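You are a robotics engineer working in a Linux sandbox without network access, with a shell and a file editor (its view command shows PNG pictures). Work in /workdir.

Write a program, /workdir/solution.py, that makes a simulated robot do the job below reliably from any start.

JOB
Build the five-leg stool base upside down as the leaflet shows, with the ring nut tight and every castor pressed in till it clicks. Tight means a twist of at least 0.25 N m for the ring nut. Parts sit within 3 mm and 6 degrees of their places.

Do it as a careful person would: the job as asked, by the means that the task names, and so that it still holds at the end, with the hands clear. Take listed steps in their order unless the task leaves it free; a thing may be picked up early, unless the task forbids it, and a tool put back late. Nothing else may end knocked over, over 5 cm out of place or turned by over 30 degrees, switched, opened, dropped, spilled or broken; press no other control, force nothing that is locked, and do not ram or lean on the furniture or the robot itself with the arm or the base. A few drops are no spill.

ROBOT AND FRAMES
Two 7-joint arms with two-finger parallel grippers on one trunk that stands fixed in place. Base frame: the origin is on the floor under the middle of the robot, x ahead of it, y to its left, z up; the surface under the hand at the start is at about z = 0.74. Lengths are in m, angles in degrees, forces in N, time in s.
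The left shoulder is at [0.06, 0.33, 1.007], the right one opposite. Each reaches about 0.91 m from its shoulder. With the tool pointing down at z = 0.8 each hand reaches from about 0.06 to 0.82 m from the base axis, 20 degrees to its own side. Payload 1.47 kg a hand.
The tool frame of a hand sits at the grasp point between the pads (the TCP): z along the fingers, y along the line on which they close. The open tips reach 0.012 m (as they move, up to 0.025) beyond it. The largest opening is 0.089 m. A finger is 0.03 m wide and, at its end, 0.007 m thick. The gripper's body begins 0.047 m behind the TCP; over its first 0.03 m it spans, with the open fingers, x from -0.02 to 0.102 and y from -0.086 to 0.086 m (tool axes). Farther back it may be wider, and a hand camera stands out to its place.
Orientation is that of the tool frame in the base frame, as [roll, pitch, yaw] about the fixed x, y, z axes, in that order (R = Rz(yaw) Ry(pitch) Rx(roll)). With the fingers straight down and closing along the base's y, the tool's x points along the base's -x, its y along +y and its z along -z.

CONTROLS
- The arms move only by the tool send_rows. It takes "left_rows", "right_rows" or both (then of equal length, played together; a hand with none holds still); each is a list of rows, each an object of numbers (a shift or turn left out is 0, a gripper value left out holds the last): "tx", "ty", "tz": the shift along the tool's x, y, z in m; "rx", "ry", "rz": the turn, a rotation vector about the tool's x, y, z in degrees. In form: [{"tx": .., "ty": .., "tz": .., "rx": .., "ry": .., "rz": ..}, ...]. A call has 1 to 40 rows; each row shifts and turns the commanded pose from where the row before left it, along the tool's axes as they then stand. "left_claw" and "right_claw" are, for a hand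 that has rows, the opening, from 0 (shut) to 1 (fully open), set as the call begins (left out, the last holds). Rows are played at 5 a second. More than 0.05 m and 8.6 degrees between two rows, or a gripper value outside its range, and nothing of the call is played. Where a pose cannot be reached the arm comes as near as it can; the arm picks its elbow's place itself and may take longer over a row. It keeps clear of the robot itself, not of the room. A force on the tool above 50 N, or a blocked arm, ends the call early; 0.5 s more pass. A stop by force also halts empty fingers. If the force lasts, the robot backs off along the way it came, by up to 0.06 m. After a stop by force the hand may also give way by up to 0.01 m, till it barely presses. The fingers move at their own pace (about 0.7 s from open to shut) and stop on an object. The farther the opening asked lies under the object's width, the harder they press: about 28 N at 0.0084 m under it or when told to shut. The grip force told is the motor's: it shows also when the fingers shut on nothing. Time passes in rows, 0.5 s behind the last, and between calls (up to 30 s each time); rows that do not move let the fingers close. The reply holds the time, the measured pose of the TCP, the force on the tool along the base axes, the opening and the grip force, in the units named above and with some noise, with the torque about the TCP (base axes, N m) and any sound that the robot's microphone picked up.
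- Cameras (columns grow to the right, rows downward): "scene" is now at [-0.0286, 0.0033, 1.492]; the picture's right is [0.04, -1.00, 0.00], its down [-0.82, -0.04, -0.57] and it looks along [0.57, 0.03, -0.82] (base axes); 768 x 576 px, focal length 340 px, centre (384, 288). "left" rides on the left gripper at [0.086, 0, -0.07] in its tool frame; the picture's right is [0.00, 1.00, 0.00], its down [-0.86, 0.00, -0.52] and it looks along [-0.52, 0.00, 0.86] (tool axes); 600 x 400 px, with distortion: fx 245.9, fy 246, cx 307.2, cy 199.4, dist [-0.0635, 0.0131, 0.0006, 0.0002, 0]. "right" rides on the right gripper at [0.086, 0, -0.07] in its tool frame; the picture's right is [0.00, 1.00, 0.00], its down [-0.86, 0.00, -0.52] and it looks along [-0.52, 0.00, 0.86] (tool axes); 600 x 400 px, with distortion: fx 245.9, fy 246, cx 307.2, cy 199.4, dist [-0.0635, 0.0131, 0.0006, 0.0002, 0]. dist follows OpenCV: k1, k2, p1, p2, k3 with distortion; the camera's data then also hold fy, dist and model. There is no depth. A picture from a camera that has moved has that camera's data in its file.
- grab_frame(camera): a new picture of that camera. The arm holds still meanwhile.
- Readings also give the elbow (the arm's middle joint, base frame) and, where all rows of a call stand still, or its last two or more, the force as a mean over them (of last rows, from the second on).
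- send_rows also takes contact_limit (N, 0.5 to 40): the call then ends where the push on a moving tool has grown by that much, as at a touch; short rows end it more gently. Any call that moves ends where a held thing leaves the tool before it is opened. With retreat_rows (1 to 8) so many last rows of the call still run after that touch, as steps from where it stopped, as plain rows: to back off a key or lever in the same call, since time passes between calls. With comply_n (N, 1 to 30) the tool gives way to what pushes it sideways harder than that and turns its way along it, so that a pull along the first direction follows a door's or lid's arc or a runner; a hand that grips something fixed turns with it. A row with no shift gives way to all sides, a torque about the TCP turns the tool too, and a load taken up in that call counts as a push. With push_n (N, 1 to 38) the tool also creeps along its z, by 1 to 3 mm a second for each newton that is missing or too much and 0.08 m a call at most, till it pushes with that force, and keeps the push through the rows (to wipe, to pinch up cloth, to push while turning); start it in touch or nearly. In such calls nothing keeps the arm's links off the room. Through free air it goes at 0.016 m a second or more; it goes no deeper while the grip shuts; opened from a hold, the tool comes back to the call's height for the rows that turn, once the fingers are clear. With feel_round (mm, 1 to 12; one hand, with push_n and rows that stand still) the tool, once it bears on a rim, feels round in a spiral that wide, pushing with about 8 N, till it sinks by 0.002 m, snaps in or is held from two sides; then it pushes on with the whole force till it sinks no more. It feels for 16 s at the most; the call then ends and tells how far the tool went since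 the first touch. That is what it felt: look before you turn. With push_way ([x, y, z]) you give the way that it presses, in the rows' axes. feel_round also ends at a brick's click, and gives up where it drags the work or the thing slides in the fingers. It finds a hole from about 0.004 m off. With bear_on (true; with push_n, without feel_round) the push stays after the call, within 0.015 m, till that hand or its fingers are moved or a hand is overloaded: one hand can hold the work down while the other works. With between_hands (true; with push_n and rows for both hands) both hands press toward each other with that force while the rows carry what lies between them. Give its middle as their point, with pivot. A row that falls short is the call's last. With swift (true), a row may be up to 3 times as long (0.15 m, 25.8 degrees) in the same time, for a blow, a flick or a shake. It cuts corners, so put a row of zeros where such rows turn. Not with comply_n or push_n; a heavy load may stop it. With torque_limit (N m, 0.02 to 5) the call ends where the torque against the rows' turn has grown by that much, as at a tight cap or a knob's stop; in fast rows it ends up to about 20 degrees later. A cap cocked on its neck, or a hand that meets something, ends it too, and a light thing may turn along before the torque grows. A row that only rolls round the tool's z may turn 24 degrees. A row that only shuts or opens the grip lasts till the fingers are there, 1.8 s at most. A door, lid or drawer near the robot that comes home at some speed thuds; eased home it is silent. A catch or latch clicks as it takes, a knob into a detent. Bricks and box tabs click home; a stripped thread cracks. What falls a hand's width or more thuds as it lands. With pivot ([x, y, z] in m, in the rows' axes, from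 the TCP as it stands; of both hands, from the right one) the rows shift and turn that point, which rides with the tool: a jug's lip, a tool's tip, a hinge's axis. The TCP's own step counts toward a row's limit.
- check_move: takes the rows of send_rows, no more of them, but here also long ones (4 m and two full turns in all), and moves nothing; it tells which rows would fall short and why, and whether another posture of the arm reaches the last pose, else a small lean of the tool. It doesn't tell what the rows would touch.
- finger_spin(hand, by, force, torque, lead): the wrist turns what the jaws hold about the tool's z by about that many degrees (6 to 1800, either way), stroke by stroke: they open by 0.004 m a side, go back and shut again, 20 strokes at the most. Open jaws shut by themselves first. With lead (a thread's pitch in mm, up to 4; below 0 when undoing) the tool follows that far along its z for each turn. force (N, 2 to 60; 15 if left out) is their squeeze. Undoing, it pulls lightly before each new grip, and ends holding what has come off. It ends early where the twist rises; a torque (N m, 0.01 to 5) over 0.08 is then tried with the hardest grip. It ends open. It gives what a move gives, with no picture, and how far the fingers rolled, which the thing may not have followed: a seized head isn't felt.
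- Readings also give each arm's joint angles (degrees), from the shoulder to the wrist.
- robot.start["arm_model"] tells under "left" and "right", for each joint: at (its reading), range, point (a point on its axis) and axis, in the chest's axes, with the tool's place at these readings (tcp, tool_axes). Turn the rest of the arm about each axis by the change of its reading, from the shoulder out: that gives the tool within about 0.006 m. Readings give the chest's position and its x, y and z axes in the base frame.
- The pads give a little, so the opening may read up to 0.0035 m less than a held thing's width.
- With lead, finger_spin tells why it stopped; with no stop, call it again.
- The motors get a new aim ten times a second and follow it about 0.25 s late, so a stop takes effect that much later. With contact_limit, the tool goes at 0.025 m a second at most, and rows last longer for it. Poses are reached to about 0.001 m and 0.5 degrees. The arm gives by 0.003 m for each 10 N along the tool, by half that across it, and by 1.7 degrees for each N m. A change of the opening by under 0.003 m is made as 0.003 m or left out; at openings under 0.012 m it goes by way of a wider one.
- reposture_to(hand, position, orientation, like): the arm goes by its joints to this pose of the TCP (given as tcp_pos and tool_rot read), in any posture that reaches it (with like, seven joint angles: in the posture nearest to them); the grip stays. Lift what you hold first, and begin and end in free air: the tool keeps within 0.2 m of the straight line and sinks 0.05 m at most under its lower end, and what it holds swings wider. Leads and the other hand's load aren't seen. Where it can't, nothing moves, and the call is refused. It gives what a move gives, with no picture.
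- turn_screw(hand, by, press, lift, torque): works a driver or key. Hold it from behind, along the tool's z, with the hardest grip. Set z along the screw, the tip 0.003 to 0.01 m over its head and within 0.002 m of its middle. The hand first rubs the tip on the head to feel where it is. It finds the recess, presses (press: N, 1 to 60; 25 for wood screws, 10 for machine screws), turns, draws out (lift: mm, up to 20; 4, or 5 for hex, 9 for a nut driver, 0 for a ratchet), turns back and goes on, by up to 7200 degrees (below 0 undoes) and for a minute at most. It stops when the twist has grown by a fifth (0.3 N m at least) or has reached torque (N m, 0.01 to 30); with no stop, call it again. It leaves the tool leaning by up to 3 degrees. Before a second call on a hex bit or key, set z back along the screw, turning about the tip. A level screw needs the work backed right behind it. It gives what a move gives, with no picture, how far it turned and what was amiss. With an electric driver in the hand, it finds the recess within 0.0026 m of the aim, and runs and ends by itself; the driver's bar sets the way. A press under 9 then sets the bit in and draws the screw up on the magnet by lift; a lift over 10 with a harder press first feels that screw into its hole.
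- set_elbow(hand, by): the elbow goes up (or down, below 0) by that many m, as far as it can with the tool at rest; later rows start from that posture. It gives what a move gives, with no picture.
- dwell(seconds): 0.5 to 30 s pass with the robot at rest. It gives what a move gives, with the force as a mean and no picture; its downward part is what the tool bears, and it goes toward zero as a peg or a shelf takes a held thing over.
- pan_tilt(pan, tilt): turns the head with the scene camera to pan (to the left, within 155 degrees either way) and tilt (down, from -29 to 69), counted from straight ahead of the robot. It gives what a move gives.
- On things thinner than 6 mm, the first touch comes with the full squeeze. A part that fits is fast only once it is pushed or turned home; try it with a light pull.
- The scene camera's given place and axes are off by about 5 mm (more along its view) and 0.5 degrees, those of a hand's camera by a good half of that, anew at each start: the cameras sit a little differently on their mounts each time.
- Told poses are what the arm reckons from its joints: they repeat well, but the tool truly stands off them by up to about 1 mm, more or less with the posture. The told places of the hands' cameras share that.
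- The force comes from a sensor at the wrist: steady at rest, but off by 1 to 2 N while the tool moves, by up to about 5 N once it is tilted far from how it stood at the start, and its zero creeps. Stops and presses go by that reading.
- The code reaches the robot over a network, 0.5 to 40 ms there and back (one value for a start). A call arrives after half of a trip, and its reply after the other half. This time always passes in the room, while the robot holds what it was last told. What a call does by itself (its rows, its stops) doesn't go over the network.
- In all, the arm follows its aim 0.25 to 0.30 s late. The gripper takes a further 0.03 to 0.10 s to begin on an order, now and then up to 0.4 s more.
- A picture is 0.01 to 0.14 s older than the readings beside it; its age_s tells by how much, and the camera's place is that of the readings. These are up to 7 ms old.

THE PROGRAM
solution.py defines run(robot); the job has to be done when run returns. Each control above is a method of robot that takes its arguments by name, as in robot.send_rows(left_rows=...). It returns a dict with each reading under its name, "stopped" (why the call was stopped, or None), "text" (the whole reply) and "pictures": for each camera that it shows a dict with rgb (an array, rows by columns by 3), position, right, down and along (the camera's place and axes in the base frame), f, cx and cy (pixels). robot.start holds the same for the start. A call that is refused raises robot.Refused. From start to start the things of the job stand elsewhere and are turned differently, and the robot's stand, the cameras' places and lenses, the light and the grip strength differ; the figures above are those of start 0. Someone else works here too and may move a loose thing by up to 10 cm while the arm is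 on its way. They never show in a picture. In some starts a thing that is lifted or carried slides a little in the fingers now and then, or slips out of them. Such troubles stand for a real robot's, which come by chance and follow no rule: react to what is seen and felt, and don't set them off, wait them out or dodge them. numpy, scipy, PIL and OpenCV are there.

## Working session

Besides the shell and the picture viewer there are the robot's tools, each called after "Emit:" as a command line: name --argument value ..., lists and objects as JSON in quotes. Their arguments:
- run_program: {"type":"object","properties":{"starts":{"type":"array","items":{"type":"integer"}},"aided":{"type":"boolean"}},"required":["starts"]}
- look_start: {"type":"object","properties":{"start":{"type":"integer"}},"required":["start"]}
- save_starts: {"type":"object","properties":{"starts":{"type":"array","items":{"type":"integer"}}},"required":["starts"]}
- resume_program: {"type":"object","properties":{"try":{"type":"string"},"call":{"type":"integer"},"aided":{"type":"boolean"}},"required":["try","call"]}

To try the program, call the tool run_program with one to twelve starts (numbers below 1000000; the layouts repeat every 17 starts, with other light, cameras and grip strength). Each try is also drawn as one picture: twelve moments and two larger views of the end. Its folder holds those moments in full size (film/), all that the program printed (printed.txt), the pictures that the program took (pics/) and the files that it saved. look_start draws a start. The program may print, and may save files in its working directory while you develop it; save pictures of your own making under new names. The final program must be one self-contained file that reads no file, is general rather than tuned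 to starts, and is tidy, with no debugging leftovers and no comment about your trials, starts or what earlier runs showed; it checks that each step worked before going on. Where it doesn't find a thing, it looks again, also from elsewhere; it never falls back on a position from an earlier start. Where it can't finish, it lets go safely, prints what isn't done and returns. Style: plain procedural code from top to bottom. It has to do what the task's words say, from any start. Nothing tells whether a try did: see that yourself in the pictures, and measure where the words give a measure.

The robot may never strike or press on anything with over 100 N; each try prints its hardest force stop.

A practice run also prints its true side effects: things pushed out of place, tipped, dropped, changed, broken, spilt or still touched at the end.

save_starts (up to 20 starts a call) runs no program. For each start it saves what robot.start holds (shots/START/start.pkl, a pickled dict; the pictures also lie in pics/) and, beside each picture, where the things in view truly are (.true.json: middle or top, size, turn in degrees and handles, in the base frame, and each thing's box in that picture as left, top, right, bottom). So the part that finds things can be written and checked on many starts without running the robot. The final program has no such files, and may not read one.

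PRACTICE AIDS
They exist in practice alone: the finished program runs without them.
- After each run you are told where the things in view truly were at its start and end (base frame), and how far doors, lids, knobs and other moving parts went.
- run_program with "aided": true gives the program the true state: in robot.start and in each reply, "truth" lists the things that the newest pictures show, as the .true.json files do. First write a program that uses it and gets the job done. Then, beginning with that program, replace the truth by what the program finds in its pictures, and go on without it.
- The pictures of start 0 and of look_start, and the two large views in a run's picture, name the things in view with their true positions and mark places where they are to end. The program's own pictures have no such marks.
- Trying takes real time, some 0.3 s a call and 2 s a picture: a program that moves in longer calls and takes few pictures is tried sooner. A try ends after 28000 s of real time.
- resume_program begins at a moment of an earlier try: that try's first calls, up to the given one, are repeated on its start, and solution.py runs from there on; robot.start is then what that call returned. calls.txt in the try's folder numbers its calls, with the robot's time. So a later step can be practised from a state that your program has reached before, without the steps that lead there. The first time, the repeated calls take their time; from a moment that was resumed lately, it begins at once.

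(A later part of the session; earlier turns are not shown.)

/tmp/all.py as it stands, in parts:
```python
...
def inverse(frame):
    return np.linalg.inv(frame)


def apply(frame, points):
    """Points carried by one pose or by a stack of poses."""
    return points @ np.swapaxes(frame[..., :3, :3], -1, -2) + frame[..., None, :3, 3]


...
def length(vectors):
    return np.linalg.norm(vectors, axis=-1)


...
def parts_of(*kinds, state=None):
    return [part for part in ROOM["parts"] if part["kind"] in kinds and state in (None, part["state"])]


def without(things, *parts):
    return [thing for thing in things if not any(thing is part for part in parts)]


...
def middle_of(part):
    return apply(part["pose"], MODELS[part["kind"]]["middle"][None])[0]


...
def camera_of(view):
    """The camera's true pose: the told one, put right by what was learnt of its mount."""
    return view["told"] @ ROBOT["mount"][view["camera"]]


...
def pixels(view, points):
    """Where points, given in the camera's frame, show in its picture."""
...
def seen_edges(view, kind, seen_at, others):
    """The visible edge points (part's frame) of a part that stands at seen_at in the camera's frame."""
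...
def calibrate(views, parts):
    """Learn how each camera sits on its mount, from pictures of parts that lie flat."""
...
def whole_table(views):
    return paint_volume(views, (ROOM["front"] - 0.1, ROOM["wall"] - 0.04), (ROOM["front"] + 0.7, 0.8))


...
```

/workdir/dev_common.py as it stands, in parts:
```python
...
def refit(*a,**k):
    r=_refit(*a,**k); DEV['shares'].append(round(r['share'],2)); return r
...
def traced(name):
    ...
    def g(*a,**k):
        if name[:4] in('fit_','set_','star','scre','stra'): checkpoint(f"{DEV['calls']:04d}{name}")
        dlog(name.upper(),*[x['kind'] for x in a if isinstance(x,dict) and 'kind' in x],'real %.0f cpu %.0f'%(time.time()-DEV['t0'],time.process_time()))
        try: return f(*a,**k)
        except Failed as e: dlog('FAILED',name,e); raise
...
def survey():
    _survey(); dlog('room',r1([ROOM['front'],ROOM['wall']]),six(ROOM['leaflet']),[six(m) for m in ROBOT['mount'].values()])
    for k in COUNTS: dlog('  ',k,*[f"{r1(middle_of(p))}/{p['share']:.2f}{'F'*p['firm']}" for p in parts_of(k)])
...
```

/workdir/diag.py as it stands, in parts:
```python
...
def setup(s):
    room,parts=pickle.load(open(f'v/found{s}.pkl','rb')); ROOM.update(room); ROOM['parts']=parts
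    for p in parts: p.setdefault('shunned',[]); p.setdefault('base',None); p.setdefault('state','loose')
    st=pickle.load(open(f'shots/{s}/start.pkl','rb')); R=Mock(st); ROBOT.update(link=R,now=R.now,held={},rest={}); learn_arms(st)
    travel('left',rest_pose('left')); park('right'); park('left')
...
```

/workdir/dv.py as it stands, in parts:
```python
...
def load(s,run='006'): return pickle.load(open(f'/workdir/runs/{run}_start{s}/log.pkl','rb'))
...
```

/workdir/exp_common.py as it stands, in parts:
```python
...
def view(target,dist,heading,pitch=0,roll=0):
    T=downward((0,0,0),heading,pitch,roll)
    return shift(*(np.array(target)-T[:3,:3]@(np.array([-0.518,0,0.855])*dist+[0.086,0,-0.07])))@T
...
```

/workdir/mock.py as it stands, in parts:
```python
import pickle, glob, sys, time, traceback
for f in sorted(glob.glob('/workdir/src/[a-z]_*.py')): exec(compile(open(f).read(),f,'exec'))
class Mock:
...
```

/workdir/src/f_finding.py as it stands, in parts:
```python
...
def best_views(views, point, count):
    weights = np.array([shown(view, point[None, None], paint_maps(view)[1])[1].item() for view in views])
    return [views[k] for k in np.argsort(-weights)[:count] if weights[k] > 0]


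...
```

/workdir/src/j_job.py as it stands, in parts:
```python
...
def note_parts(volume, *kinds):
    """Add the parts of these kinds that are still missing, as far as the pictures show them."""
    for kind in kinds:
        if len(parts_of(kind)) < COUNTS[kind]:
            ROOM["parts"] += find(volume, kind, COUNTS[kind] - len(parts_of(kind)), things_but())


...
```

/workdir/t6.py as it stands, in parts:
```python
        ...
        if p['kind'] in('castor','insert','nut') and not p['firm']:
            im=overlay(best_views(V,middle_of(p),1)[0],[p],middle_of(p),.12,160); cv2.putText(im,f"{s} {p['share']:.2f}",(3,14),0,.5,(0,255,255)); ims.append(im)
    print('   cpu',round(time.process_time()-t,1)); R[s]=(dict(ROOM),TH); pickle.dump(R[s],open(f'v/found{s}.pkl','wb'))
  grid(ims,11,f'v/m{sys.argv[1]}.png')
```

Emit:
run_program --starts '[26,27,28,29,30,31,32,33]'

```text
start 26: the program ran to its end; ended at 83 s after 68 calls; force stops 0; side effects: none; picture: runs/019_start26/film.png
truly, at the start (base frame, m): slotted hub middle [0.558, 0.021, 0.777], turned 157.0 degrees; locking plate middle [0.544, -0.275, 0.768], turned -91.0 degrees; base leg middle [0.28, 0.503, 0.775], turned 116.0 degrees; socket insert middle [0.285, -0.357, 0.767], turned -91.0 degrees; base leg middle [0.382, 0.498, 0.775], turned 91.0 degrees; socket insert middle [0.369, -0.358, 0.767], turned -91.0 degrees; base leg middle [0.348, 0.353, 0.763], turned 1.0 degrees; socket insert middle [0.453, -0.36, 0.767], turned -91.0 degrees; base leg middle [0.521, 0.516, 0.775], turned 107.0 degrees; socket insert middle [0.554, -0.365, 0.767], turned 163.0 degrees; base leg middle [0.692, 0.323, 0.756], turned -3.0 degrees; socket insert middle [0.664, -0.239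, 0.767], turned 96.0 degrees; ring nut middle [0.324, -0.261, 0.761], turned -24.0 degrees; grey castor middle [0.288, -0.427, 0.796], turned -1.0 degrees; grey castor middle [0.372, -0.428, 0.796], turned -1.0 degrees; grey castor middle [0.456, -0.43, 0.796], turned -1.0 degrees
truly, at the end (base frame, m): slotted hub middle [0.558, 0.021, 0.777], turned 157.0 degrees; locking plate middle [0.544, -0.275, 0.768], turned -91.0 degrees; base leg middle [0.28, 0.503, 0.775], turned 116.0 degrees; socket insert middle [0.285, -0.357, 0.767], turned -91.0 degrees; base leg middle [0.382, 0.498, 0.775], turned 91.0 degrees; socket insert middle [0.369, -0.358, 0.767], turned -91.0 degrees; base leg middle [0.348, 0.353, 0.763], turned 1.0 degrees; socket insert middle [0.453, -0.36, 0.767], turned -91.0 degrees; base leg middle [0.521, 0.516, 0.775], turned 107.0 degrees; socket insert middle [0.554, -0.365, 0.767], turned 163.0 degrees; base leg middle [0.692, 0.323, 0.756], turned -3.0 degrees; socket insert middle [0.664, -0.239, 0.767], turned 96.0 degrees; ring nut middle [0.324, -0.261, 0.761], turned -24.0 degrees; grey castor middle [0.288, -0.427, 0.796], turned -1.0 degrees; grey castor middle [0.372, -0.428, 0.796], turned -1.0 degrees; grey castor middle [0.456, -0.43, 0.796], turned -1.0 degrees
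Not done: dumped.

start 27: the program ran to its end; ended at 88 s after 68 calls; force stops 0; side effects: none; picture: runs/019_start27/film.png
truly, at the start (base frame, m): slotted hub middle [0.55, 0.064, 0.777], turned 37.0 degrees; locking plate middle [0.575, -0.322, 0.768], turned -90.0 degrees; base leg middle [0.264, 0.391, 0.775], turned 97.0 degrees; socket insert middle [0.317, -0.408, 0.767], turned -90.0 degrees; base leg middle [0.335, 0.425, 0.775], turned 90.0 degrees; socket insert middle [0.436, -0.419, 0.767], turned -18.0 degrees; base leg middle [0.442, 0.307, 0.772], turned 105.0 degrees; socket insert middle [0.485, -0.408, 0.767], turned -90.0 degrees; base leg middle [0.556, 0.461, 0.775], turned 93.0 degrees; socket insert middle [0.71, -0.294, 0.755], turned 90.0 degrees; base leg middle [0.745, 0.411, 0.763], turned 101.0 degrees; socket insert middle [0.72, -0.19, 0.755], turned -41.0 degrees; ring nut middle [0.469, -0.162, 0.749], turned 164.0 degrees; grey castor middle [0.321, -0.478, 0.796], turned 0.0 degrees; grey castor middle [0.405, -0.478, 0.796], turned 0.0 degrees; grey castor middle [0.489, -0.478, 0.796], turned 0.0 degrees
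truly, at the end (base frame, m): slotted hub middle [0.55, 0.064, 0.777], turned 37.0 degrees; locking plate middle [0.575, -0.322, 0.768], turned -90.0 degrees; base leg middle [0.264, 0.391, 0.775], turned 97.0 degrees; socket insert middle [0.317, -0.408, 0.767], turned -90.0 degrees; base leg middle [0.335, 0.425, 0.775], turned 90.0 degrees; socket insert middle [0.436, -0.419, 0.767], turned -18.0 degrees; base leg middle [0.442, 0.307, 0.772], turned 105.0 degrees; socket insert middle [0.485, -0.408, 0.767], turned -90.0 degrees; base leg middle [0.556, 0.461, 0.775], turned 93.0 degrees; socket insert middle [0.71, -0.294, 0.755], turned 90.0 degrees; base leg middle [0.745, 0.411, 0.763], turned 101.0 degrees; socket insert middle [0.72, -0.19, 0.755], turned -41.0 degrees; ring nut middle [0.469, -0.162, 0.749], turned 164.0 degrees; grey castor middle [0.321, -0.478, 0.796], turned 0.0 degrees; grey castor middle [0.405, -0.478, 0.796], turned 0.0 degrees; grey castor middle [0.489, -0.478, 0.796], turned 0.0 degrees
Not done: dumped.

start 28: the program ran to its end; ended at 158 s after 133 calls; force stops 0; side effects: none; picture: runs/019_start28/film.png
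truly, at the start (base frame, m): slotted hub middle [0.399, 0.015, 0.777], turned 12.0 degrees; locking plate middle [0.534, -0.287, 0.768], turned -89.0 degrees; base leg middle [0.326, 0.468, 0.775], turned 77.0 degrees; socket insert middle [0.279, -0.38, 0.767], turned -89.0 degrees; base leg middle [0.366, 0.309, 0.763], turned 3.0 degrees; socket insert middle [0.363, -0.378, 0.767], turned -89.0 degrees; base leg middle [0.439, 0.508, 0.775], turned 95.0 degrees; socket insert middle [0.447, -0.376, 0.767], turned -89.0 degrees; base leg middle [0.539, 0.515, 0.775], turned 99.0 degrees; socket insert middle [0.623, -0.234, 0.767], turned -31.0 degrees; base leg middle [0.707, 0.414, 0.763], turned 86.0 degrees; socket insert middle [0.459, -0.184, 0.755], turned 104.0 degrees; ring nut middle [0.32, -0.163, 0.749], turned 71.0 degrees; grey castor middle [0.289, -0.44, 0.791], turned -89.0 degrees; grey castor middle [0.368, -0.448, 0.796], turned 2.0 degrees; grey castor middle [0.452, -0.445, 0.796], turned 2.0 degrees
truly, at the end (base frame, m): slotted hub middle [0.339, 0.012, 0.777], turned 12.0 degrees; locking plate middle [0.534, -0.287, 0.768], turned -89.0 degrees; base leg middle [0.326, 0.468, 0.775], turned 77.0 degrees; socket insert middle [0.279, -0.38, 0.767], turned -89.0 degrees; base leg middle [0.366, 0.309, 0.763], turned 3.0 degrees; socket insert middle [0.363, -0.378, 0.767], turned -89.0 degrees; base leg middle [0.439, 0.508, 0.775], turned 95.0 degrees; socket insert middle [0.447, -0.376, 0.767], turned -89.0 degrees; base leg middle [0.539, 0.515, 0.775], turned 99.0 degrees; socket insert middle [0.623, -0.234, 0.767], turned -31.0 degrees; base leg middle [0.707, 0.414, 0.763], turned 86.0 degrees; socket insert middle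 [0.459, -0.184, 0.755], turned 104.0 degrees; ring nut middle [0.32, -0.163, 0.749], turned 71.0 degrees; grey castor middle [0.289, -0.44, 0.791], turned -89.0 degrees; grey castor middle [0.368, -0.448, 0.796], turned 2.0 degrees; grey castor middle [0.452, -0.445, 0.796], turned 2.0 degrees
Not done: dumped.

start 29: the program ran to its end; ended at 82 s after 68 calls; force stops 0; side effects: none; picture: runs/019_start29/film.png
truly, at the start (base frame, m): slotted hub middle [0.689, 0.089, 0.777], turned -21.0 degrees; locking plate middle [0.725, -0.322, 0.768], turned -90.0 degrees; base leg middle [0.456, 0.454, 0.775], turned 91.0 degrees; socket insert middle [0.596, -0.415, 0.767], turned -104.0 degrees; base leg middle [0.529, 0.276, 0.77], turned 88.0 degrees; socket insert middle [0.526, -0.404, 0.767], turned -22.0 degrees; base leg middle [0.596, 0.367, 0.775], turned 90.0 degrees; socket insert middle [0.635, -0.408, 0.767], turned -90.0 degrees; base leg middle [0.708, 0.459, 0.775], turned 91.0 degrees; socket insert middle [0.799, -0.425, 0.767], turned 92.0 degrees; base leg middle [0.845, 0.477, 0.773], turned -71.0 degrees; socket insert middle [0.805, -0.231, 0.755], turned 18.0 degrees; ring nut middle [0.433, -0.393, 0.761], turned -162.0 degrees; grey castor middle [0.455, -0.569, 0.768], turned -49.0 degrees; grey castor middle [0.55, -0.484, 0.791], turned 87.0 degrees; grey castor middle [0.639, -0.478, 0.796], turned 0.0 degrees
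truly, at the end (base frame, m): slotted hub middle [0.689, 0.089, 0.777], turned -21.0 degrees; locking plate middle [0.725, -0.322, 0.768], turned -90.0 degrees; base leg middle [0.456, 0.454, 0.775], turned 91.0 degrees; socket insert middle [0.596, -0.415, 0.767], turned -104.0 degrees; base leg middle [0.529, 0.276, 0.77], turned 88.0 degrees; socket insert middle [0.526, -0.404, 0.767], turned -22.0 degrees; base leg middle [0.596, 0.367, 0.775], turned 90.0 degrees; socket insert middle [0.635, -0.408, 0.767], turned -90.0 degrees; base leg middle [0.708, 0.459, 0.775], turned 91.0 degrees; socket insert middle [0.799, -0.425, 0.767], turned 92.0 degrees; base leg middle [0.845, 0.477, 0.773], turned -71.0 degrees; socket insert middle [0.805, -0.231, 0.755], turned 18.0 degrees; ring nut middle [0.433, -0.393, 0.761], turned -162.0 degrees; grey castor middle [0.455, -0.569, 0.768], turned -49.0 degrees; grey castor middle [0.55, -0.484, 0.791], turned 87.0 degrees; grey castor middle [0.639, -0.478, 0.796], turned 0.0 degrees
Not done: dumped.

start 30: the program ran to its end; ended at 86 s after 68 calls; force stops 0; side effects: none; picture: runs/019_start30/film.png
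truly, at the start (base frame, m): slotted hub middle [0.498, 0.089, 0.777], turned -24.0 degrees; locking plate middle [0.625, -0.222, 0.768], turned -90.0 degrees; base leg middle [0.349, 0.489, 0.775], turned 97.0 degrees; socket insert middle [0.348, -0.309, 0.767], turned 154.0 degrees; base leg middle [0.432, 0.5, 0.775], turned 97.0 degrees; socket insert middle [0.492, -0.308, 0.767], turned -157.0 degrees; base leg middle [0.516, 0.51, 0.775], turned 97.0 degrees; socket insert middle [0.535, -0.308, 0.767], turned -90.0 degrees; base leg middle [0.599, 0.52, 0.775], turned 97.0 degrees; socket insert middle [0.712, -0.131, 0.755], turned -161.0 degrees; base leg middle [0.783, 0.457, 0.77], turned 171.0 degrees; socket insert middle [0.721, -0.223, 0.767], turned -172.0 degrees; ring nut middle [0.544, -0.092, 0.749], turned -153.0 degrees; grey castor middle [0.371, -0.378, 0.796], turned 0.0 degrees; grey castor middle [0.411, -0.306, 0.776], turned 135.0 degrees; grey castor middle [0.539, -0.378, 0.796], turned 0.0 degrees
truly, at the end (base frame, m): slotted hub middle [0.498, 0.089, 0.777], turned -24.0 degrees; locking plate middle [0.625, -0.222, 0.768], turned -90.0 degrees; base leg middle [0.349, 0.489, 0.775], turned 97.0 degrees; socket insert middle [0.348, -0.309, 0.767], turned 154.0 degrees; base leg middle [0.432, 0.5, 0.775], turned 97.0 degrees; socket insert middle [0.492, -0.308, 0.767], turned -157.0 degrees; base leg middle [0.516, 0.51, 0.775], turned 97.0 degrees; socket insert middle [0.535, -0.308, 0.767], turned -90.0 degrees; base leg middle [0.599, 0.52, 0.775], turned 97.0 degrees; socket insert middle [0.712, -0.131, 0.755], turned -161.0 degrees; base leg middle [0.783, 0.457, 0.77], turned 171.0 degrees; socket insert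 middle [0.721, -0.223, 0.767], turned -172.0 degrees; ring nut middle [0.544, -0.092, 0.749], turned -153.0 degrees; grey castor middle [0.371, -0.378, 0.796], turned 0.0 degrees; grey castor middle [0.411, -0.306, 0.776], turned 135.0 degrees; grey castor middle [0.539, -0.378, 0.796], turned 0.0 degrees
Not done: dumped.

start 31: the program ran to its end; ended at 87 s after 68 calls; force stops 0; side effects: none; picture: runs/019_start31/film.png
truly, at the start (base frame, m): slotted hub middle [0.675, 0.068, 0.777], turned -118.0 degrees; locking plate middle [0.707, -0.22, 0.768], turned -87.0 degrees; base leg middle [0.418, 0.469, 0.775], turned 108.0 degrees; socket insert middle [0.453, -0.319, 0.767], turned -87.0 degrees; base leg middle [0.542, 0.523, 0.775], turned 94.0 degrees; socket insert middle [0.537, -0.315, 0.767], turned -87.0 degrees; base leg middle [0.62, 0.484, 0.775], turned 97.0 degrees; socket insert middle [0.585, -0.321, 0.767], turned 145.0 degrees; base leg middle [0.705, 0.463, 0.775], turned 79.0 degrees; socket insert middle [0.818, -0.177, 0.767], turned 154.0 degrees; base leg middle [0.84, 0.498, 0.773], turned 123.0 degrees; socket insert middle [0.729, -0.307, 0.767], turned 127.0 degrees; ring nut middle [0.552, -0.156, 0.758], turned 124.0 degrees; grey castor middle [0.483, -0.484, 0.779], turned 105.0 degrees; grey castor middle [0.545, -0.385, 0.796], turned 3.0 degrees; grey castor middle [0.629, -0.381, 0.796], turned 3.0 degrees
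truly, at the end (base frame, m): slotted hub middle [0.675, 0.068, 0.777], turned -118.0 degrees; locking plate middle [0.707, -0.22, 0.768], turned -87.0 degrees; base leg middle [0.418, 0.469, 0.775], turned 108.0 degrees; socket insert middle [0.453, -0.319, 0.767], turned -87.0 degrees; base leg middle [0.542, 0.523, 0.775], turned 94.0 degrees; socket insert middle [0.537, -0.315, 0.767], turned -87.0 degrees; base leg middle [0.62, 0.484, 0.775], turned 97.0 degrees; socket insert middle [0.585, -0.321, 0.767], turned 145.0 degrees; base leg middle [0.705, 0.463, 0.775], turned 79.0 degrees; socket insert middle [0.818, -0.177, 0.767], turned 154.0 degrees; base leg middle [0.84, 0.498, 0.773], turned 123.0 degrees; socket insert middle [0.729, -0.307, 0.767], turned 127.0 degrees; ring nut middle [0.552, -0.156, 0.758], turned 124.0 degrees; grey castor middle [0.483, -0.484, 0.779], turned 105.0 degrees; grey castor middle [0.545, -0.385, 0.796], turned 3.0 degrees; grey castor middle [0.629, -0.381, 0.796], turned 3.0 degrees
Not done: dumped.

start 32: the program ran to its end; ended at 88 s after 68 calls; force stops 0; side effects: none; picture: runs/019_start32/film.png
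truly, at the start (base frame, m): slotted hub middle [0.607, 0.085, 0.777], turned -157.0 degrees; locking plate middle [0.725, -0.272, 0.768], turned -90.0 degrees; base leg middle [0.461, 0.482, 0.775], turned 76.0 degrees; socket insert middle [0.467, -0.358, 0.767], turned -90.0 degrees; base leg middle [0.534, 0.431, 0.775], turned 89.0 degrees; socket insert middle [0.551, -0.358, 0.767], turned -90.0 degrees; base leg middle [0.618, 0.431, 0.775], turned 89.0 degrees; socket insert middle [0.507, -0.364, 0.767], turned -35.0 degrees; base leg middle [0.702, 0.43, 0.775], turned 89.0 degrees; socket insert middle [0.672, -0.373, 0.767], turned -41.0 degrees; base leg middle [0.786, 0.429, 0.775], turned 89.0 degrees; socket insert middle [0.814, -0.22, 0.767], turned -50.0 degrees; ring nut middle [0.64, -0.166, 0.749], turned 15.0 degrees; grey castor middle [0.471, -0.428, 0.796], turned 0.0 degrees; grey castor middle [0.555, -0.428, 0.796], turned 0.0 degrees; grey castor middle [0.639, -0.428, 0.796], turned 0.0 degrees
truly, at the end (base frame, m): slotted hub middle [0.607, 0.085, 0.777], turned -157.0 degrees; locking plate middle [0.725, -0.272, 0.768], turned -90.0 degrees; base leg middle [0.461, 0.482, 0.775], turned 76.0 degrees; socket insert middle [0.467, -0.358, 0.767], turned -90.0 degrees; base leg middle [0.534, 0.431, 0.775], turned 89.0 degrees; socket insert middle [0.551, -0.358, 0.767], turned -90.0 degrees; base leg middle [0.618, 0.431, 0.775], turned 89.0 degrees; socket insert middle [0.507, -0.364, 0.767], turned -35.0 degrees; base leg middle [0.702, 0.43, 0.775], turned 89.0 degrees; socket insert middle [0.672, -0.373, 0.767], turned -41.0 degrees; base leg middle [0.786, 0.429, 0.775], turned 89.0 degrees; socket insert middle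 [0.814, -0.22, 0.767], turned -50.0 degrees; ring nut middle [0.64, -0.166, 0.749], turned 15.0 degrees; grey castor middle [0.471, -0.428, 0.796], turned 0.0 degrees; grey castor middle [0.555, -0.428, 0.796], turned 0.0 degrees; grey castor middle [0.639, -0.428, 0.796], turned 0.0 degrees
Not done: dumped.

start 33: the program ran to its end; ended at 86 s after 68 calls; force stops 0; side effects: none; picture: runs/019_start33/film.png
truly, at the start (base frame, m): slotted hub middle [0.542, 0.199, 0.777], turned -167.0 degrees; locking plate middle [0.616, -0.221, 0.768], turned -89.0 degrees; base leg middle [0.361, 0.482, 0.775], turned 92.0 degrees; socket insert middle [0.388, -0.328, 0.767], turned -88.0 degrees; base leg middle [0.445, 0.485, 0.775], turned 92.0 degrees; socket insert middle [0.471, -0.31, 0.767], turned 24.0 degrees; base leg middle [0.539, 0.477, 0.775], turned 87.0 degrees; socket insert middle [0.528, -0.309, 0.767], turned -89.0 degrees; base leg middle [0.613, 0.491, 0.775], turned 92.0 degrees; socket insert middle [0.569, -0.303, 0.767], turned 91.0 degrees; base leg middle [0.697, 0.494, 0.775], turned 92.0 degrees; socket insert middle [0.696, -0.305, 0.767], turned -89.0 degrees; ring nut middle [0.325, -0.099, 0.749], turned 175.0 degrees; grey castor middle [0.366, -0.383, 0.796], turned 2.0 degrees; grey castor middle [0.45, -0.381, 0.796], turned 2.0 degrees; grey castor middle [0.53, -0.389, 0.791], turned 54.0 degrees
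truly, at the end (base frame, m): slotted hub middle [0.542, 0.199, 0.777], turned -167.0 degrees; locking plate middle [0.616, -0.221, 0.768], turned -89.0 degrees; base leg middle [0.361, 0.482, 0.775], turned 92.0 degrees; socket insert middle [0.388, -0.328, 0.767], turned -88.0 degrees; base leg middle [0.445, 0.485, 0.775], turned 92.0 degrees; socket insert middle [0.471, -0.31, 0.767], turned 24.0 degrees; base leg middle [0.539, 0.477, 0.775], turned 87.0 degrees; socket insert middle [0.528, -0.309, 0.767], turned -89.0 degrees; base leg middle [0.613, 0.491, 0.775], turned 92.0 degrees; socket insert middle [0.569, -0.303, 0.767], turned 91.0 degrees; base leg middle [0.697, 0.494, 0.775], turned 92.0 degrees; socket insert middle [0.696, -0.305, 0.767], turned -89.0 degrees; ring nut middle [0.325, -0.099, 0.749], turned 175.0 degrees; grey castor middle [0.366, -0.383, 0.796], turned 2.0 degrees; grey castor middle [0.45, -0.381, 0.796], turned 2.0 degrees; grey castor middle [0.53, -0.389, 0.791], turned 54.0 degrees
Not done: dumped.
```

```bash
cd /workdir
cat > off.py <<'EOF'
import pickle, glob, sys, time, re, traceback
for f in sorted(glob.glob('/workdir/src/[a-z]_*.py')): exec(compile(open(f).read(),f,'exec'))
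def r1(x,k=1000): return np.round(np.asarray(x)*k,1).tolist()
def six(T): return r1(T[:3,3])+r1(Rotation.from_matrix(T[:3,:3]).as_rotvec(degrees=True),1)
def dsix(A,B): return r1(B[:3,3]-A[:3,3])+r1(Rotation.from_matrix(B[:3,:3]@A[:3,:3].T).as_rotvec(degrees=True),1)
def fat(v):
    smooth=cv2.GaussianBlur(v['rgb'].astype(np.float32),(0,0),0.7); v['slopes']=[np.rint(cv2.Sobel(smooth,cv2.CV_32F,dx,1-dx,scale=2)).astype(np.int16) for dx in (1,0)]; return v
def load_case(path):
    (n,room,rob,now),k,views=pickle.load(open(glob.glob(path)[0],'rb')); ROOM.update(room); ROBOT.update(rob); ROBOT['now']=now
    return (ROOM['parts'][k[0]] if k else None),[fat(v) for v in views]
TRUTH={}
for l in open('/workdir/v/truth.txt'):
    if l.startswith('start'): cur=TRUTH.setdefault(int(l.split()[1]),[])
    else:
        m=re.match(r'\s+\w+ (\w+) (\[.*?\]) (\[.*?\]) (\S+) (\S+)',l); cur.append((m[1],np.array(eval(m[2])),float(m[4]),float(m[5])))
def box_middle(p): s=MODELS[p['kind']]['skin']; return apply(p['pose'],(s.max(0)+s.min(0))[None]/2)[0]
def gam(rgb,g=0.7): return (255*(rgb[:,:,::-1]/255.)**g).astype(np.uint8)
def grid(ims,cols,out):
    h=max(i.shape[0] for i in ims); w=max(i.shape[1] for i in ims); M=np.zeros((h*((len(ims)+cols-1)//cols),w*cols,3),np.uint8)
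    for k,i in enumerate(ims): M[k//cols*h:k//cols*h+i.shape[0],k%cols*w:k%cols*w+i.shape[1]]=i
    cv2.imwrite(out,M)
def overlay(view,parts,c=None,size=None,px=500,others=(),text=''):
    cam=camera_of(view)
    if c is None: s=px/600; M=np.array([[s,0,0],[0,s,0]]); sh=(px,int(view['rgb'].shape[0]*s))
    else:
        l=apply(inverse(cam),np.array(c)[None])[0]; uv=pixels(view,l); s=px/(size*view['focus'][0]/l[2]); M=np.array([[s,0,px/2-s*uv[0]],[0,s,px/2-s*uv[1]]]); sh=(px,px)
    im=cv2.warpAffine(gam(view['rgb']),M,sh,flags=cv2.INTER_CUBIC)
    for k,part in enumerate(parts):
        T=inverse(cam)@part['pose']; pts,_=seen_edges(view,part['kind'],T,[*others,*without(parts,part)])
        for u in pixels(view,apply(T,pts))@M[:,:2].T+M[:,2]: cv2.circle(im,(int(u[0]*8),int(u[1]*8)),7,((0,0,255),(0,255,0),(255,0,0))[min(k,2)],-1,cv2.LINE_AA,3)
    cv2.putText(im,text,(3,14),0,.5,(0,255,255)); return im
EOF
cat > t10.py <<'EOF'
exec(open('off.py').read())
ims=[]
for s in map(int,sys.argv[1:]):
    hub,views=load_case(f'runs/01[89]_start{s+17}/c*survey.pkl'); t=time.process_time()
    calibrate(views,[hub]); m1=dict(ROBOT['mount'])
    note_parts(whole_table(views),*BOARDS,'plate','nut','leg')
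    calibrate(views,[p for p in parts_of('hub','plate','nut','leg') if p['firm']])
    note_parts(whole_table(views),*COUNTS)
    print(s,'front %.3f wall %.3f'%(ROOM['front'],ROOM['wall']),'cpu %.0f'%(time.process_time()-t),[dsix(m1[h],ROBOT['mount'][h]) for h in HANDS])
    out=[]
    for k in list(COUNTS)[2:]:
        T=[c for n,c,_,_ in TRUTH[s] if n==k]; o=[]
        for p in parts_of(k):
            d=min([box_middle(p)-c for c in T],key=length); o.append('%.2f%s%s'%(p['share'],'F'*p['firm'],'(%.0f,%.0f,%.0f)'%tuple(1000*d) if length(d)<.03 else '?'))
            if (not p['firm']) or length(d)>.004 and k!='castor': ims.append(overlay(best_views(views,middle_of(p),1)[0],[p],middle_of(p),.26 if k=='leg' else .12,150,text=f"{s} {p['share']:.2f}"))
        out.append(k[0].upper()+' '+' '.join(o)+' MISSING'*(COUNTS[k]-len(o)))
    print('   ',' | '.join(out).replace('-0,','0,').replace('-0)','0)'),flush=True)
    pickle.dump((dict(ROOM),ROOM['parts']),open(f'v/found{s}.pkl','wb'))
if ims: grid(ims,12,f'v/m{sys.argv[1]}.png')
EOF
export OMP_NUM_THREADS=1; (python3 t10.py 0 1 2 3 4 5 6 7 > v/a.txt 2>&1 & python3 t10.py 8 9 10 11 12 13 14 15 16 > v/b.txt 2>&1; wait); cat v/a.txt v/b.txt
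```

```text
0 front 0.223 wall -0.567 cpu 29 [[-0.2, 1.2, 0.9, 0.3, 0.2, -0.1], [0.9, 0.5, 1.6, 0.1, -0.2, 0.1]]
    H 0.40F(0,0,1) | P 0.60F(-1,0,1) | N 0.60F(-1,1,0) | L 0.52F(2,0,0) 0.57F(0,0,0) 0.52F(2,1,0) 0.52F(1,0,0) 0.52F(1,0,0) | I 0.60F(-1,-1,1) 0.60F(-2,0,0) 0.64F(-2,0,1) 0.64F(-2,0,0) 0.62F(-2,0,0) | C 0.58F(-6,1,2) 0.54F(-6,1,3) 0.53F? 0.56F? 0.44(-3,0,-1)
1 front 0.224 wall -0.565 cpu 27 [[-0.7, -0.5, 0.8, -0.1, 0.2, -0.1], [0.1, 1.4, -0.3, 0.3, -0.0, 0.0]]
    H 0.47F(-1,0,1) | P 0.64F(0,1,3) | N 0.59F(1,0,6) | L 0.52F(0,0,0) 0.63F(-1,0,0) 0.55F(-1,1,0) 0.54F(-1,1,0) 0.56F(-1,1,0) | I 0.63F(0,0,4) 0.57F(-1,-1,1) 0.57F(-1,-1,1) 0.50F(0,1,1) 0.52F(0,0,1) | C 0.56F? 0.57F(1,0,1) 0.51F(-4,0,3) 0.57F(1,0,1) 0.54F?
2 front 0.223 wall -0.515 cpu 42 [[-0.4, -0.0, 0.5, -0.0, 0.1, -0.0], [0.4, -0.2, 0.6, -0.1, -0.2, 0.1]]
    H 0.49F(0,1,1) | P 0.62F(0,1,1) | N 0.68(0,0,0) | L 0.60F(0,0,0) 0.58F(1,1,0) 0.54F(1,0,0) 0.50(1,-2,4) 0.57F(0,0,0) | I 0.65F(-1,0,1) 0.60F(-1,0,1) 0.55(1,0,2) 0.54(1,1,3) 0.57(1,2,3) | C 0.54F(-5,1,3) 0.58F? 0.41? 0.48(0,1,1) 0.47(0,0,2)
3 front 0.326 wall -0.569 cpu 29 [[-0.4, 0.5, 0.4, 0.1, 0.1, -0.0], [0.7, -0.3, 1.2, -0.1, -0.1, 0.0]]
    H 0.41F(0,0,1) | P 0.62F(0,-1,0) | N 0.63(-1,0,0) | L 0.62F(0,1,0) 0.58F(0,1,0) 0.55F(0,0,0) 0.59F(0,0,0) 0.56F(0,1,0) | I 0.58F(0,-1,1) 0.62F(-1,-1,0) 0.63F(-1,-1,0) 0.65F(-1,-1,0) 0.64F(-1,-1,0) | C 0.57F(-5,-2,1) 0.57F? 0.48? 0.57F(-1,0,-1) 0.48(0,-2,-1)
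4 front 0.224 wall -0.573 cpu 35 [[-0.7, 0.6, 0.5, 0.1, 0.2, -0.1], [0.2, -0.1, 0.9, -0.1, -0.1, 0.1]]
    H 0.43F(0,-1,1) | P  MISSING | N 0.68F(-1,-1,0) | L 0.50F(0,0,0) 0.54F(0,1,0) 0.52F(0,1,0) 0.50F(1,0,0) 0.51F(1,0,0) | I 0.65F(-1,-2,0) 0.60F(-2,-2,0) 0.64F(-1,-2,0) 0.63F(-2,-2,0) 0.50(0,-1,1) | C 0.53F(-6,-1,1) 0.52(-2,-1,0) 0.46? 0.45? 0.49F(-2,0,-1)
5 front 0.373 wall -0.570 cpu 46 [[2.0, -3.9, 0.6, -0.6, 0.1, 0.3], [1.3, 4.2, 1.9, 0.6, -0.1, 0.1]]
    H 0.34F(-1,-1,1) | P 0.66F(1,1,2) | N 0.63F(1,0,0) | L 0.38(5,-1,2) 0.44F(0,0,0) 0.37F(0,-4,5) 0.36F(0,-1,0) 0.35F(-1,-2,0) | I 0.54F(0,1,4) 0.54F(2,1,4) 0.55F(1,1,4) 0.36? 0.46F(-1,1,1) | C 0.52F? 0.51F? 0.41(-4,2,2) 0.44(2,2,3) 0.52F(2,3,5)
6 front 0.323 wall -0.513 cpu 26 [[-0.3, 0.1, 0.4, -0.0, 0.1, -0.0], [0.6, -0.2, 0.8, -0.1, -0.2, 0.0]]
    H 0.35F(0,0,1) | P 0.55F(-1,0,1) | N 0.64F(-1,0,0) | L 0.52F(1,0,0) 0.52F(0,1,0) 0.49F(0,1,0) 0.50F(0,1,0) 0.50F(0,1,0) | I 0.65F(-2,0,0) 0.66F(-2,-1,0) 0.61F(-2,0,0) 0.62F(-2,0,1) 0.64F(-2,0,0) | C 0.57F(-1,1,0) 0.56F(-1,0,0) 0.59F? 0.57F(-1,1,0) 0.47?
7 front 0.379 wall -0.516 cpu 30 [[-0.6, 0.2, 0.7, 0.0, 0.2, -0.0], [0.4, -0.0, 0.6, -0.0, -0.1, 0.1]]
    H 0.41F(0,-1,1) | P 0.59F(0,-1,1) | N 0.59F(0,-1,0) | L 0.51F(0,0,0) 0.56(-2,1,-1) 0.52F(-1,0,0) 0.60F(0,-1,0) 0.46(1,0,0) | I 0.59F(-1,-2,1) 0.63F(-1,-2,1) 0.65F(0,-2,1) 0.61F(0,-2,1) 0.63F(-1,-1,1) | C 0.55F(0,0,0) 0.55F(0,0,0) 0.47(-1,-1,0) 0.52F? 0.45?
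8 front 0.325 wall -0.616 cpu 45 [[-0.2, -0.3, -0.7, -0.1, -0.1, 0.0], [0.4, -0.0, 0.8, -0.0, -0.1, -0.0]]
    H 0.39F(0,0,1) | P 0.64F(0,0,1) | N 0.67(0,-1,-1) | L 0.54F(0,2,0) 0.58F(0,1,0) 0.50F(0,1,0) 0.52(-1,0,1) 0.49F(-1,1,0) | I 0.66F(0,-1,1) 0.65F(0,0,1) 0.64F(0,-1,0) 0.61F(0,0,1) 0.63F(-1,-1,1) | C 0.50? 0.59? 0.53(1,0,0) 0.55(2,4,-1) MISSING
9 front 0.233 wall -0.567 cpu 28 [[-2.5, 3.5, 2.7, 0.7, 0.6, -0.0], [0.5, 0.4, 0.3, 0.1, -0.1, -0.0]]
    H 0.37F(1,2,1) | P 0.65F(2,1,2) | N 0.58F(1,2,0) | L 0.57F(1,0,0) 0.51F(1,1,0) 0.43(2,1,3) 0.44F(1,0,0) 0.46F(0,0,0) | I 0.62F(1,1,0) 0.66F(1,1,1) 0.64F(2,1,1) 0.65F(1,1,1) 0.62F(1,0,0) | C 0.60F(-4,2,2) 0.62F(-4,1,1) 0.61F(1,1,-1) 0.49? 0.53?
10 front 0.225 wall -0.613 cpu 35 [[-0.3, 0.1, 0.5, 0.0, 0.1, -0.0], [0.4, 0.4, 1.1, 0.1, -0.1, 0.0]]
    H 0.35F(0,1,1) | P 0.66F(0,1,1) | N 0.62F(0,0,0) | L 0.57F(-1,0,0) 0.53F(0,-1,0) 0.46F(1,0,0) 0.46F(0,0,0) 0.41(2,0,-2) | I 0.60F(-1,0,1) 0.65F(0,0,1) 0.66F(0,0,1) 0.60F(0,0,1) 0.53F(0,0,1) | C 0.55F(0,1,1) 0.58F(-5,1,2) 0.56? 0.54F(-5,1,2) 0.43?
11 front 0.177 wall -0.571 cpu 28 [[-0.9, -0.1, 1.4, -0.1, 0.3, -0.1], [0.5, -0.4, 1.2, -0.1, -0.2, 0.1]]
    H 0.48F? | P 0.60F(1,1,-1) | N 0.54F(0,0,0) | L 0.55F(1,0,0) 0.54F(0,0,0) 0.53F(0,0,0) 0.43F(1,0,0) 0.54F(0,0,0) | I 0.63F(0,0,0) 0.66F(0,0,0) 0.58F(0,0,0) 0.61F(0,0,0) 0.55F(0,0,1) | C 0.57F? 0.55F(-4,2,2) 0.46? 0.56F(-4,1,1) 0.43(0,3,0)
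12 front 0.375 wall -0.618 cpu 33 [[-0.4, 0.2, 0.5, 0.0, 0.1, -0.0], [0.2, 0.4, 0.6, 0.1, -0.0, 0.1]]
    H 0.39F(1,-1,1) | P 0.68F(1,0,2) | N 0.70F(0,0,0) | L 0.58F(1,0,0) 0.56F(1,0,0) 0.61F(1,-1,0) 0.50(2,1,0) 0.55(1,1,2) | I 0.65F(0,-1,1) 0.68F(1,-1,1) 0.65F(0,-1,1) 0.66F(0,-1,1) 0.61F(1,-1,1) | C 0.64F(1,0,1) 0.58? 0.51? 0.59(2,-1,1) 0.53(1,-1,-1)
13 front 0.272 wall -0.523 cpu 27 [[-0.3, 0.2, 0.4, 0.0, 0.1, -0.0], [0.5, -0.2, 0.8, -0.1, -0.1, 0.0]]
    H 0.46F(0,-1,1) | P 0.61F(0,-1,1) | N 0.63F(0,-1,0) | L 0.56(2,0,1) 0.49F(2,1,0) 0.50F(1,0,0) 0.48F(1,0,0) 0.48F(1,1,0) | I 0.67F(-1,-1,0) 0.67F(0,-1,1) 0.65F(-1,-1,0) 0.62F(-1,-1,0) 0.64F(0,-1,1) | C 0.61F(0,0,0) 0.53? 0.57(0,-1,0) 0.60F? 0.61F(-5,-1,2)
14 front 0.372 wall -0.515 cpu 28 [[-0.4, 0.2, 0.5, 0.1, 0.1, -0.0], [0.3, -0.1, 0.2, -0.1, -0.0, 0.1]]
    H 0.34F(0,0,1) | P 0.55F(0,0,0) | N 0.60(0,0,1) | L 0.58F(-2,1,0) 0.55F(0,0,0) 0.56F(0,0,0) 0.53F(-1,1,0) 0.48(0,1,1) | I 0.61F(-1,-1,1) 0.63F(-1,-1,0) 0.57F(-1,0,0) 0.60F(-1,-1,1) 0.62F(-1,-1,1) | C 0.54F(-6,0,1) 0.53F? 0.45(1,-2,0) 0.46? 0.48F(-1,-1,-1)
15 front 0.377 wall -0.567 cpu 26 [[-0.4, 0.1, 0.4, -0.0, 0.1, -0.0], [0.7, -0.2, 1.5, -0.1, -0.2, 0.1]]
    H 0.36F(-1,-1,1) | P 0.56F(-1,0,2) | N 0.53F(-1,0,0) | L 0.60F(1,-1,0) 0.57F(1,-1,0) 0.53F(0,-1,0) 0.55F(0,0,0) 0.52F(1,-1,0) | I 0.67F(-2,0,0) 0.65F(-2,0,0) 0.64F(-2,0,0) 0.68F(-2,0,0) 0.64F(-1,-1,1) | C 0.62F(-6,1,1) 0.61F(-1,1,0) 0.61F(-1,0,0) 0.60F? 0.51?
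16 front 0.275 wall -0.518 cpu 30 [[-0.7, -0.2, 0.6, -0.1, 0.2, 0.1], [0.4, 1.8, 0.5, 0.4, -0.1, -0.0]]
    H 0.38F(0,0,1) | P 0.65F(0,0,2) | N 0.56F(-1,0,0) | L 0.53F(0,0,0) 0.50F(0,1,0) 0.46F(0,1,0) 0.51F(-1,1,0) 0.50F(-1,1,0) | I 0.61F(-1,0,1) 0.60F(-1,0,1) 0.64F(0,0,1) 0.60F(-2,-1,1) 0.59F(-1,-1,1) | C 0.56F(-5,1,3) 0.54F(-5,0,3) 0.47? 0.49(0,1,0) 0.50?
```

```bash
cd /workdir; cat > t11.py <<'EOF'
exec(open('off.py').read())
ims=[]
for s in map(int,sys.argv[1:]):
    hub,views=load_case(f'runs/01[89]_start{s+17}/c*survey.pkl'); print(six(hub['pose']),[t for t in TRUTH[s] if t[0]=='hub'])
    print([round(refit(hub,[v],(4,4,4,1,1,3),CLOSE_UP)['share'],2) for v in views[-8:]])
    for k in range(3):
        calibrate(views,[hub]); print(six(hub['pose']),[six(m) for m in ROBOT['mount'].values()],[round(refit(hub,[v],(.01,)*6,(2.5,))['share'],2) for v in views[-8:]])
        if k==0: ims+=[overlay(v,[hub],middle_of(hub),.17,380) for v in views[-8:]]
grid(ims[:8],4,'v/a.png')
EOF
OMP_NUM_THREADS=1 python3 t11.py 5 9 1
```

```text
[687.6, 75.2, 740.0, -0.0, -0.0, 30.1] [('hub', array([0.684, 0.073, 0.777]), -60.0, 0.0)]
[0.58, 0.67, 0.54, 0.75, 0.7, 0.7, 0.73, 0.64]
[684.5, 74.3, 740.0, -0.0, -0.0, 30.5] [[-0.4, 3.9, -5.9, 0.8, -0.1, -0.0], [-1.1, -1.1, 2.5, -0.4, 0.2, -0.4], [-0.3, -1.4, -2.2, 0.3, -0.1, -0.1]] [0.28, 0.26, 0.16, 0.69, 0.7, 0.66, 0.73, 0.62]
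[682.6, 71.4, 740.0, -0.0, -0.0, 30.3] [[2.1, -0.1, -5.8, 0.3, -0.1, 0.3], [-0.4, 1.9, 2.5, -0.4, 0.3, -0.3], [0.2, -1.1, -4.2, 0.2, 0.1, -0.1]] [0.54, 0.63, 0.53, 0.73, 0.69, 0.23, 0.26, 0.63]
[682.6, 71.4, 740.0, -0.0, -0.0, 30.3] [[2.2, -0.2, -5.8, 0.3, -0.1, 0.3], [-0.4, 1.9, 2.5, -0.4, 0.3, -0.3], [0.1, -1.2, -5.9, 0.2, 0.1, -0.1]] [0.55, 0.63, 0.53, 0.73, 0.69, 0.23, 0.26, 0.63]
[566.0, 19.1, 740.3, -0.0, 0.0, 31.8] [('hub', array([0.558, 0.021, 0.777]), 157.0, 0.0)]
[0.61, 0.68, 0.62, 0.61, 0.7, 0.72, 0.61, 0.65]
[559.2, 22.8, 740.3, -0.0, 0.0, 31.3] [[0.3, -2.2, 2.4, -1.0, -0.4, 0.1], [-0.9, -0.9, -1.8, -0.6, 0.0, -0.5], [-1.5, 2.0, -2.4, -0.4, -0.3, -0.2]] [0.22, 0.29, 0.55, 0.33, 0.65, 0.69, 0.6, 0.64]
[559.2, 22.8, 740.3, -0.0, 0.0, 31.3] [[0.4, -2.4, 2.2, -1.0, -0.4, 0.1], [-0.9, -0.9, -1.8, -0.6, 0.0, -0.5], [-1.3, 1.9, -4.3, -0.4, -0.3, -0.3]] [0.22, 0.29, 0.54, 0.33, 0.65, 0.69, 0.6, 0.64]
[559.2, 22.8, 740.3, -0.0, 0.0, 31.3] [[0.4, -2.4, 2.2, -1.0, -0.4, 0.1], [-0.9, -0.9, -1.8, -0.6, 0.0, -0.5], [-1.1, 1.7, -5.7, -0.5, -0.4, -0.4]] [0.22, 0.29, 0.54, 0.33, 0.65, 0.69, 0.6, 0.64]
[467.4, 122.0, 739.9, 0.0, 0.0, 52.3] [('hub', array([0.469, 0.121, 0.777]), 106.0, 0.0)]
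[0.6, 0.76, 0.56, 0.58, 0.69, 0.76, 0.6, 0.59]
[467.9, 121.1, 739.9, 0.0, 0.0, 52.3] [[-0.2, 1.1, -5.3, 0.3, -0.2, -0.1], [1.0, -6.3, -4.4, -1.1, 0.3, -0.4], [-0.1, 0.4, 1.2, -0.2, -0.2, 0.3]] [0.58, 0.71, 0.49, 0.49, 0.34, 0.4, 0.48, 0.41]
[467.8, 121.1, 739.9, 0.0, 0.0, 52.3] [[-0.2, 1.1, -5.3, 0.3, -0.2, -0.1], [0.8, -6.9, -4.6, -1.2, 0.3, -0.3], [0.4, 0.2, 2.0, -0.2, -0.2, 0.5]] [0.58, 0.72, 0.5, 0.51, 0.33, 0.39, 0.48, 0.4]
[467.8, 121.1, 739.9, 0.0, 0.0, 52.3] [[-0.2, 1.1, -5.3, 0.3, -0.2, -0.1], [0.8, -7.0, -4.6, -1.2, 0.3, -0.3], [1.0, -0.0, 2.5, -0.2, -0.3, 0.6]] [0.58, 0.72, 0.51, 0.51, 0.33, 0.39, 0.48, 0.4]
```

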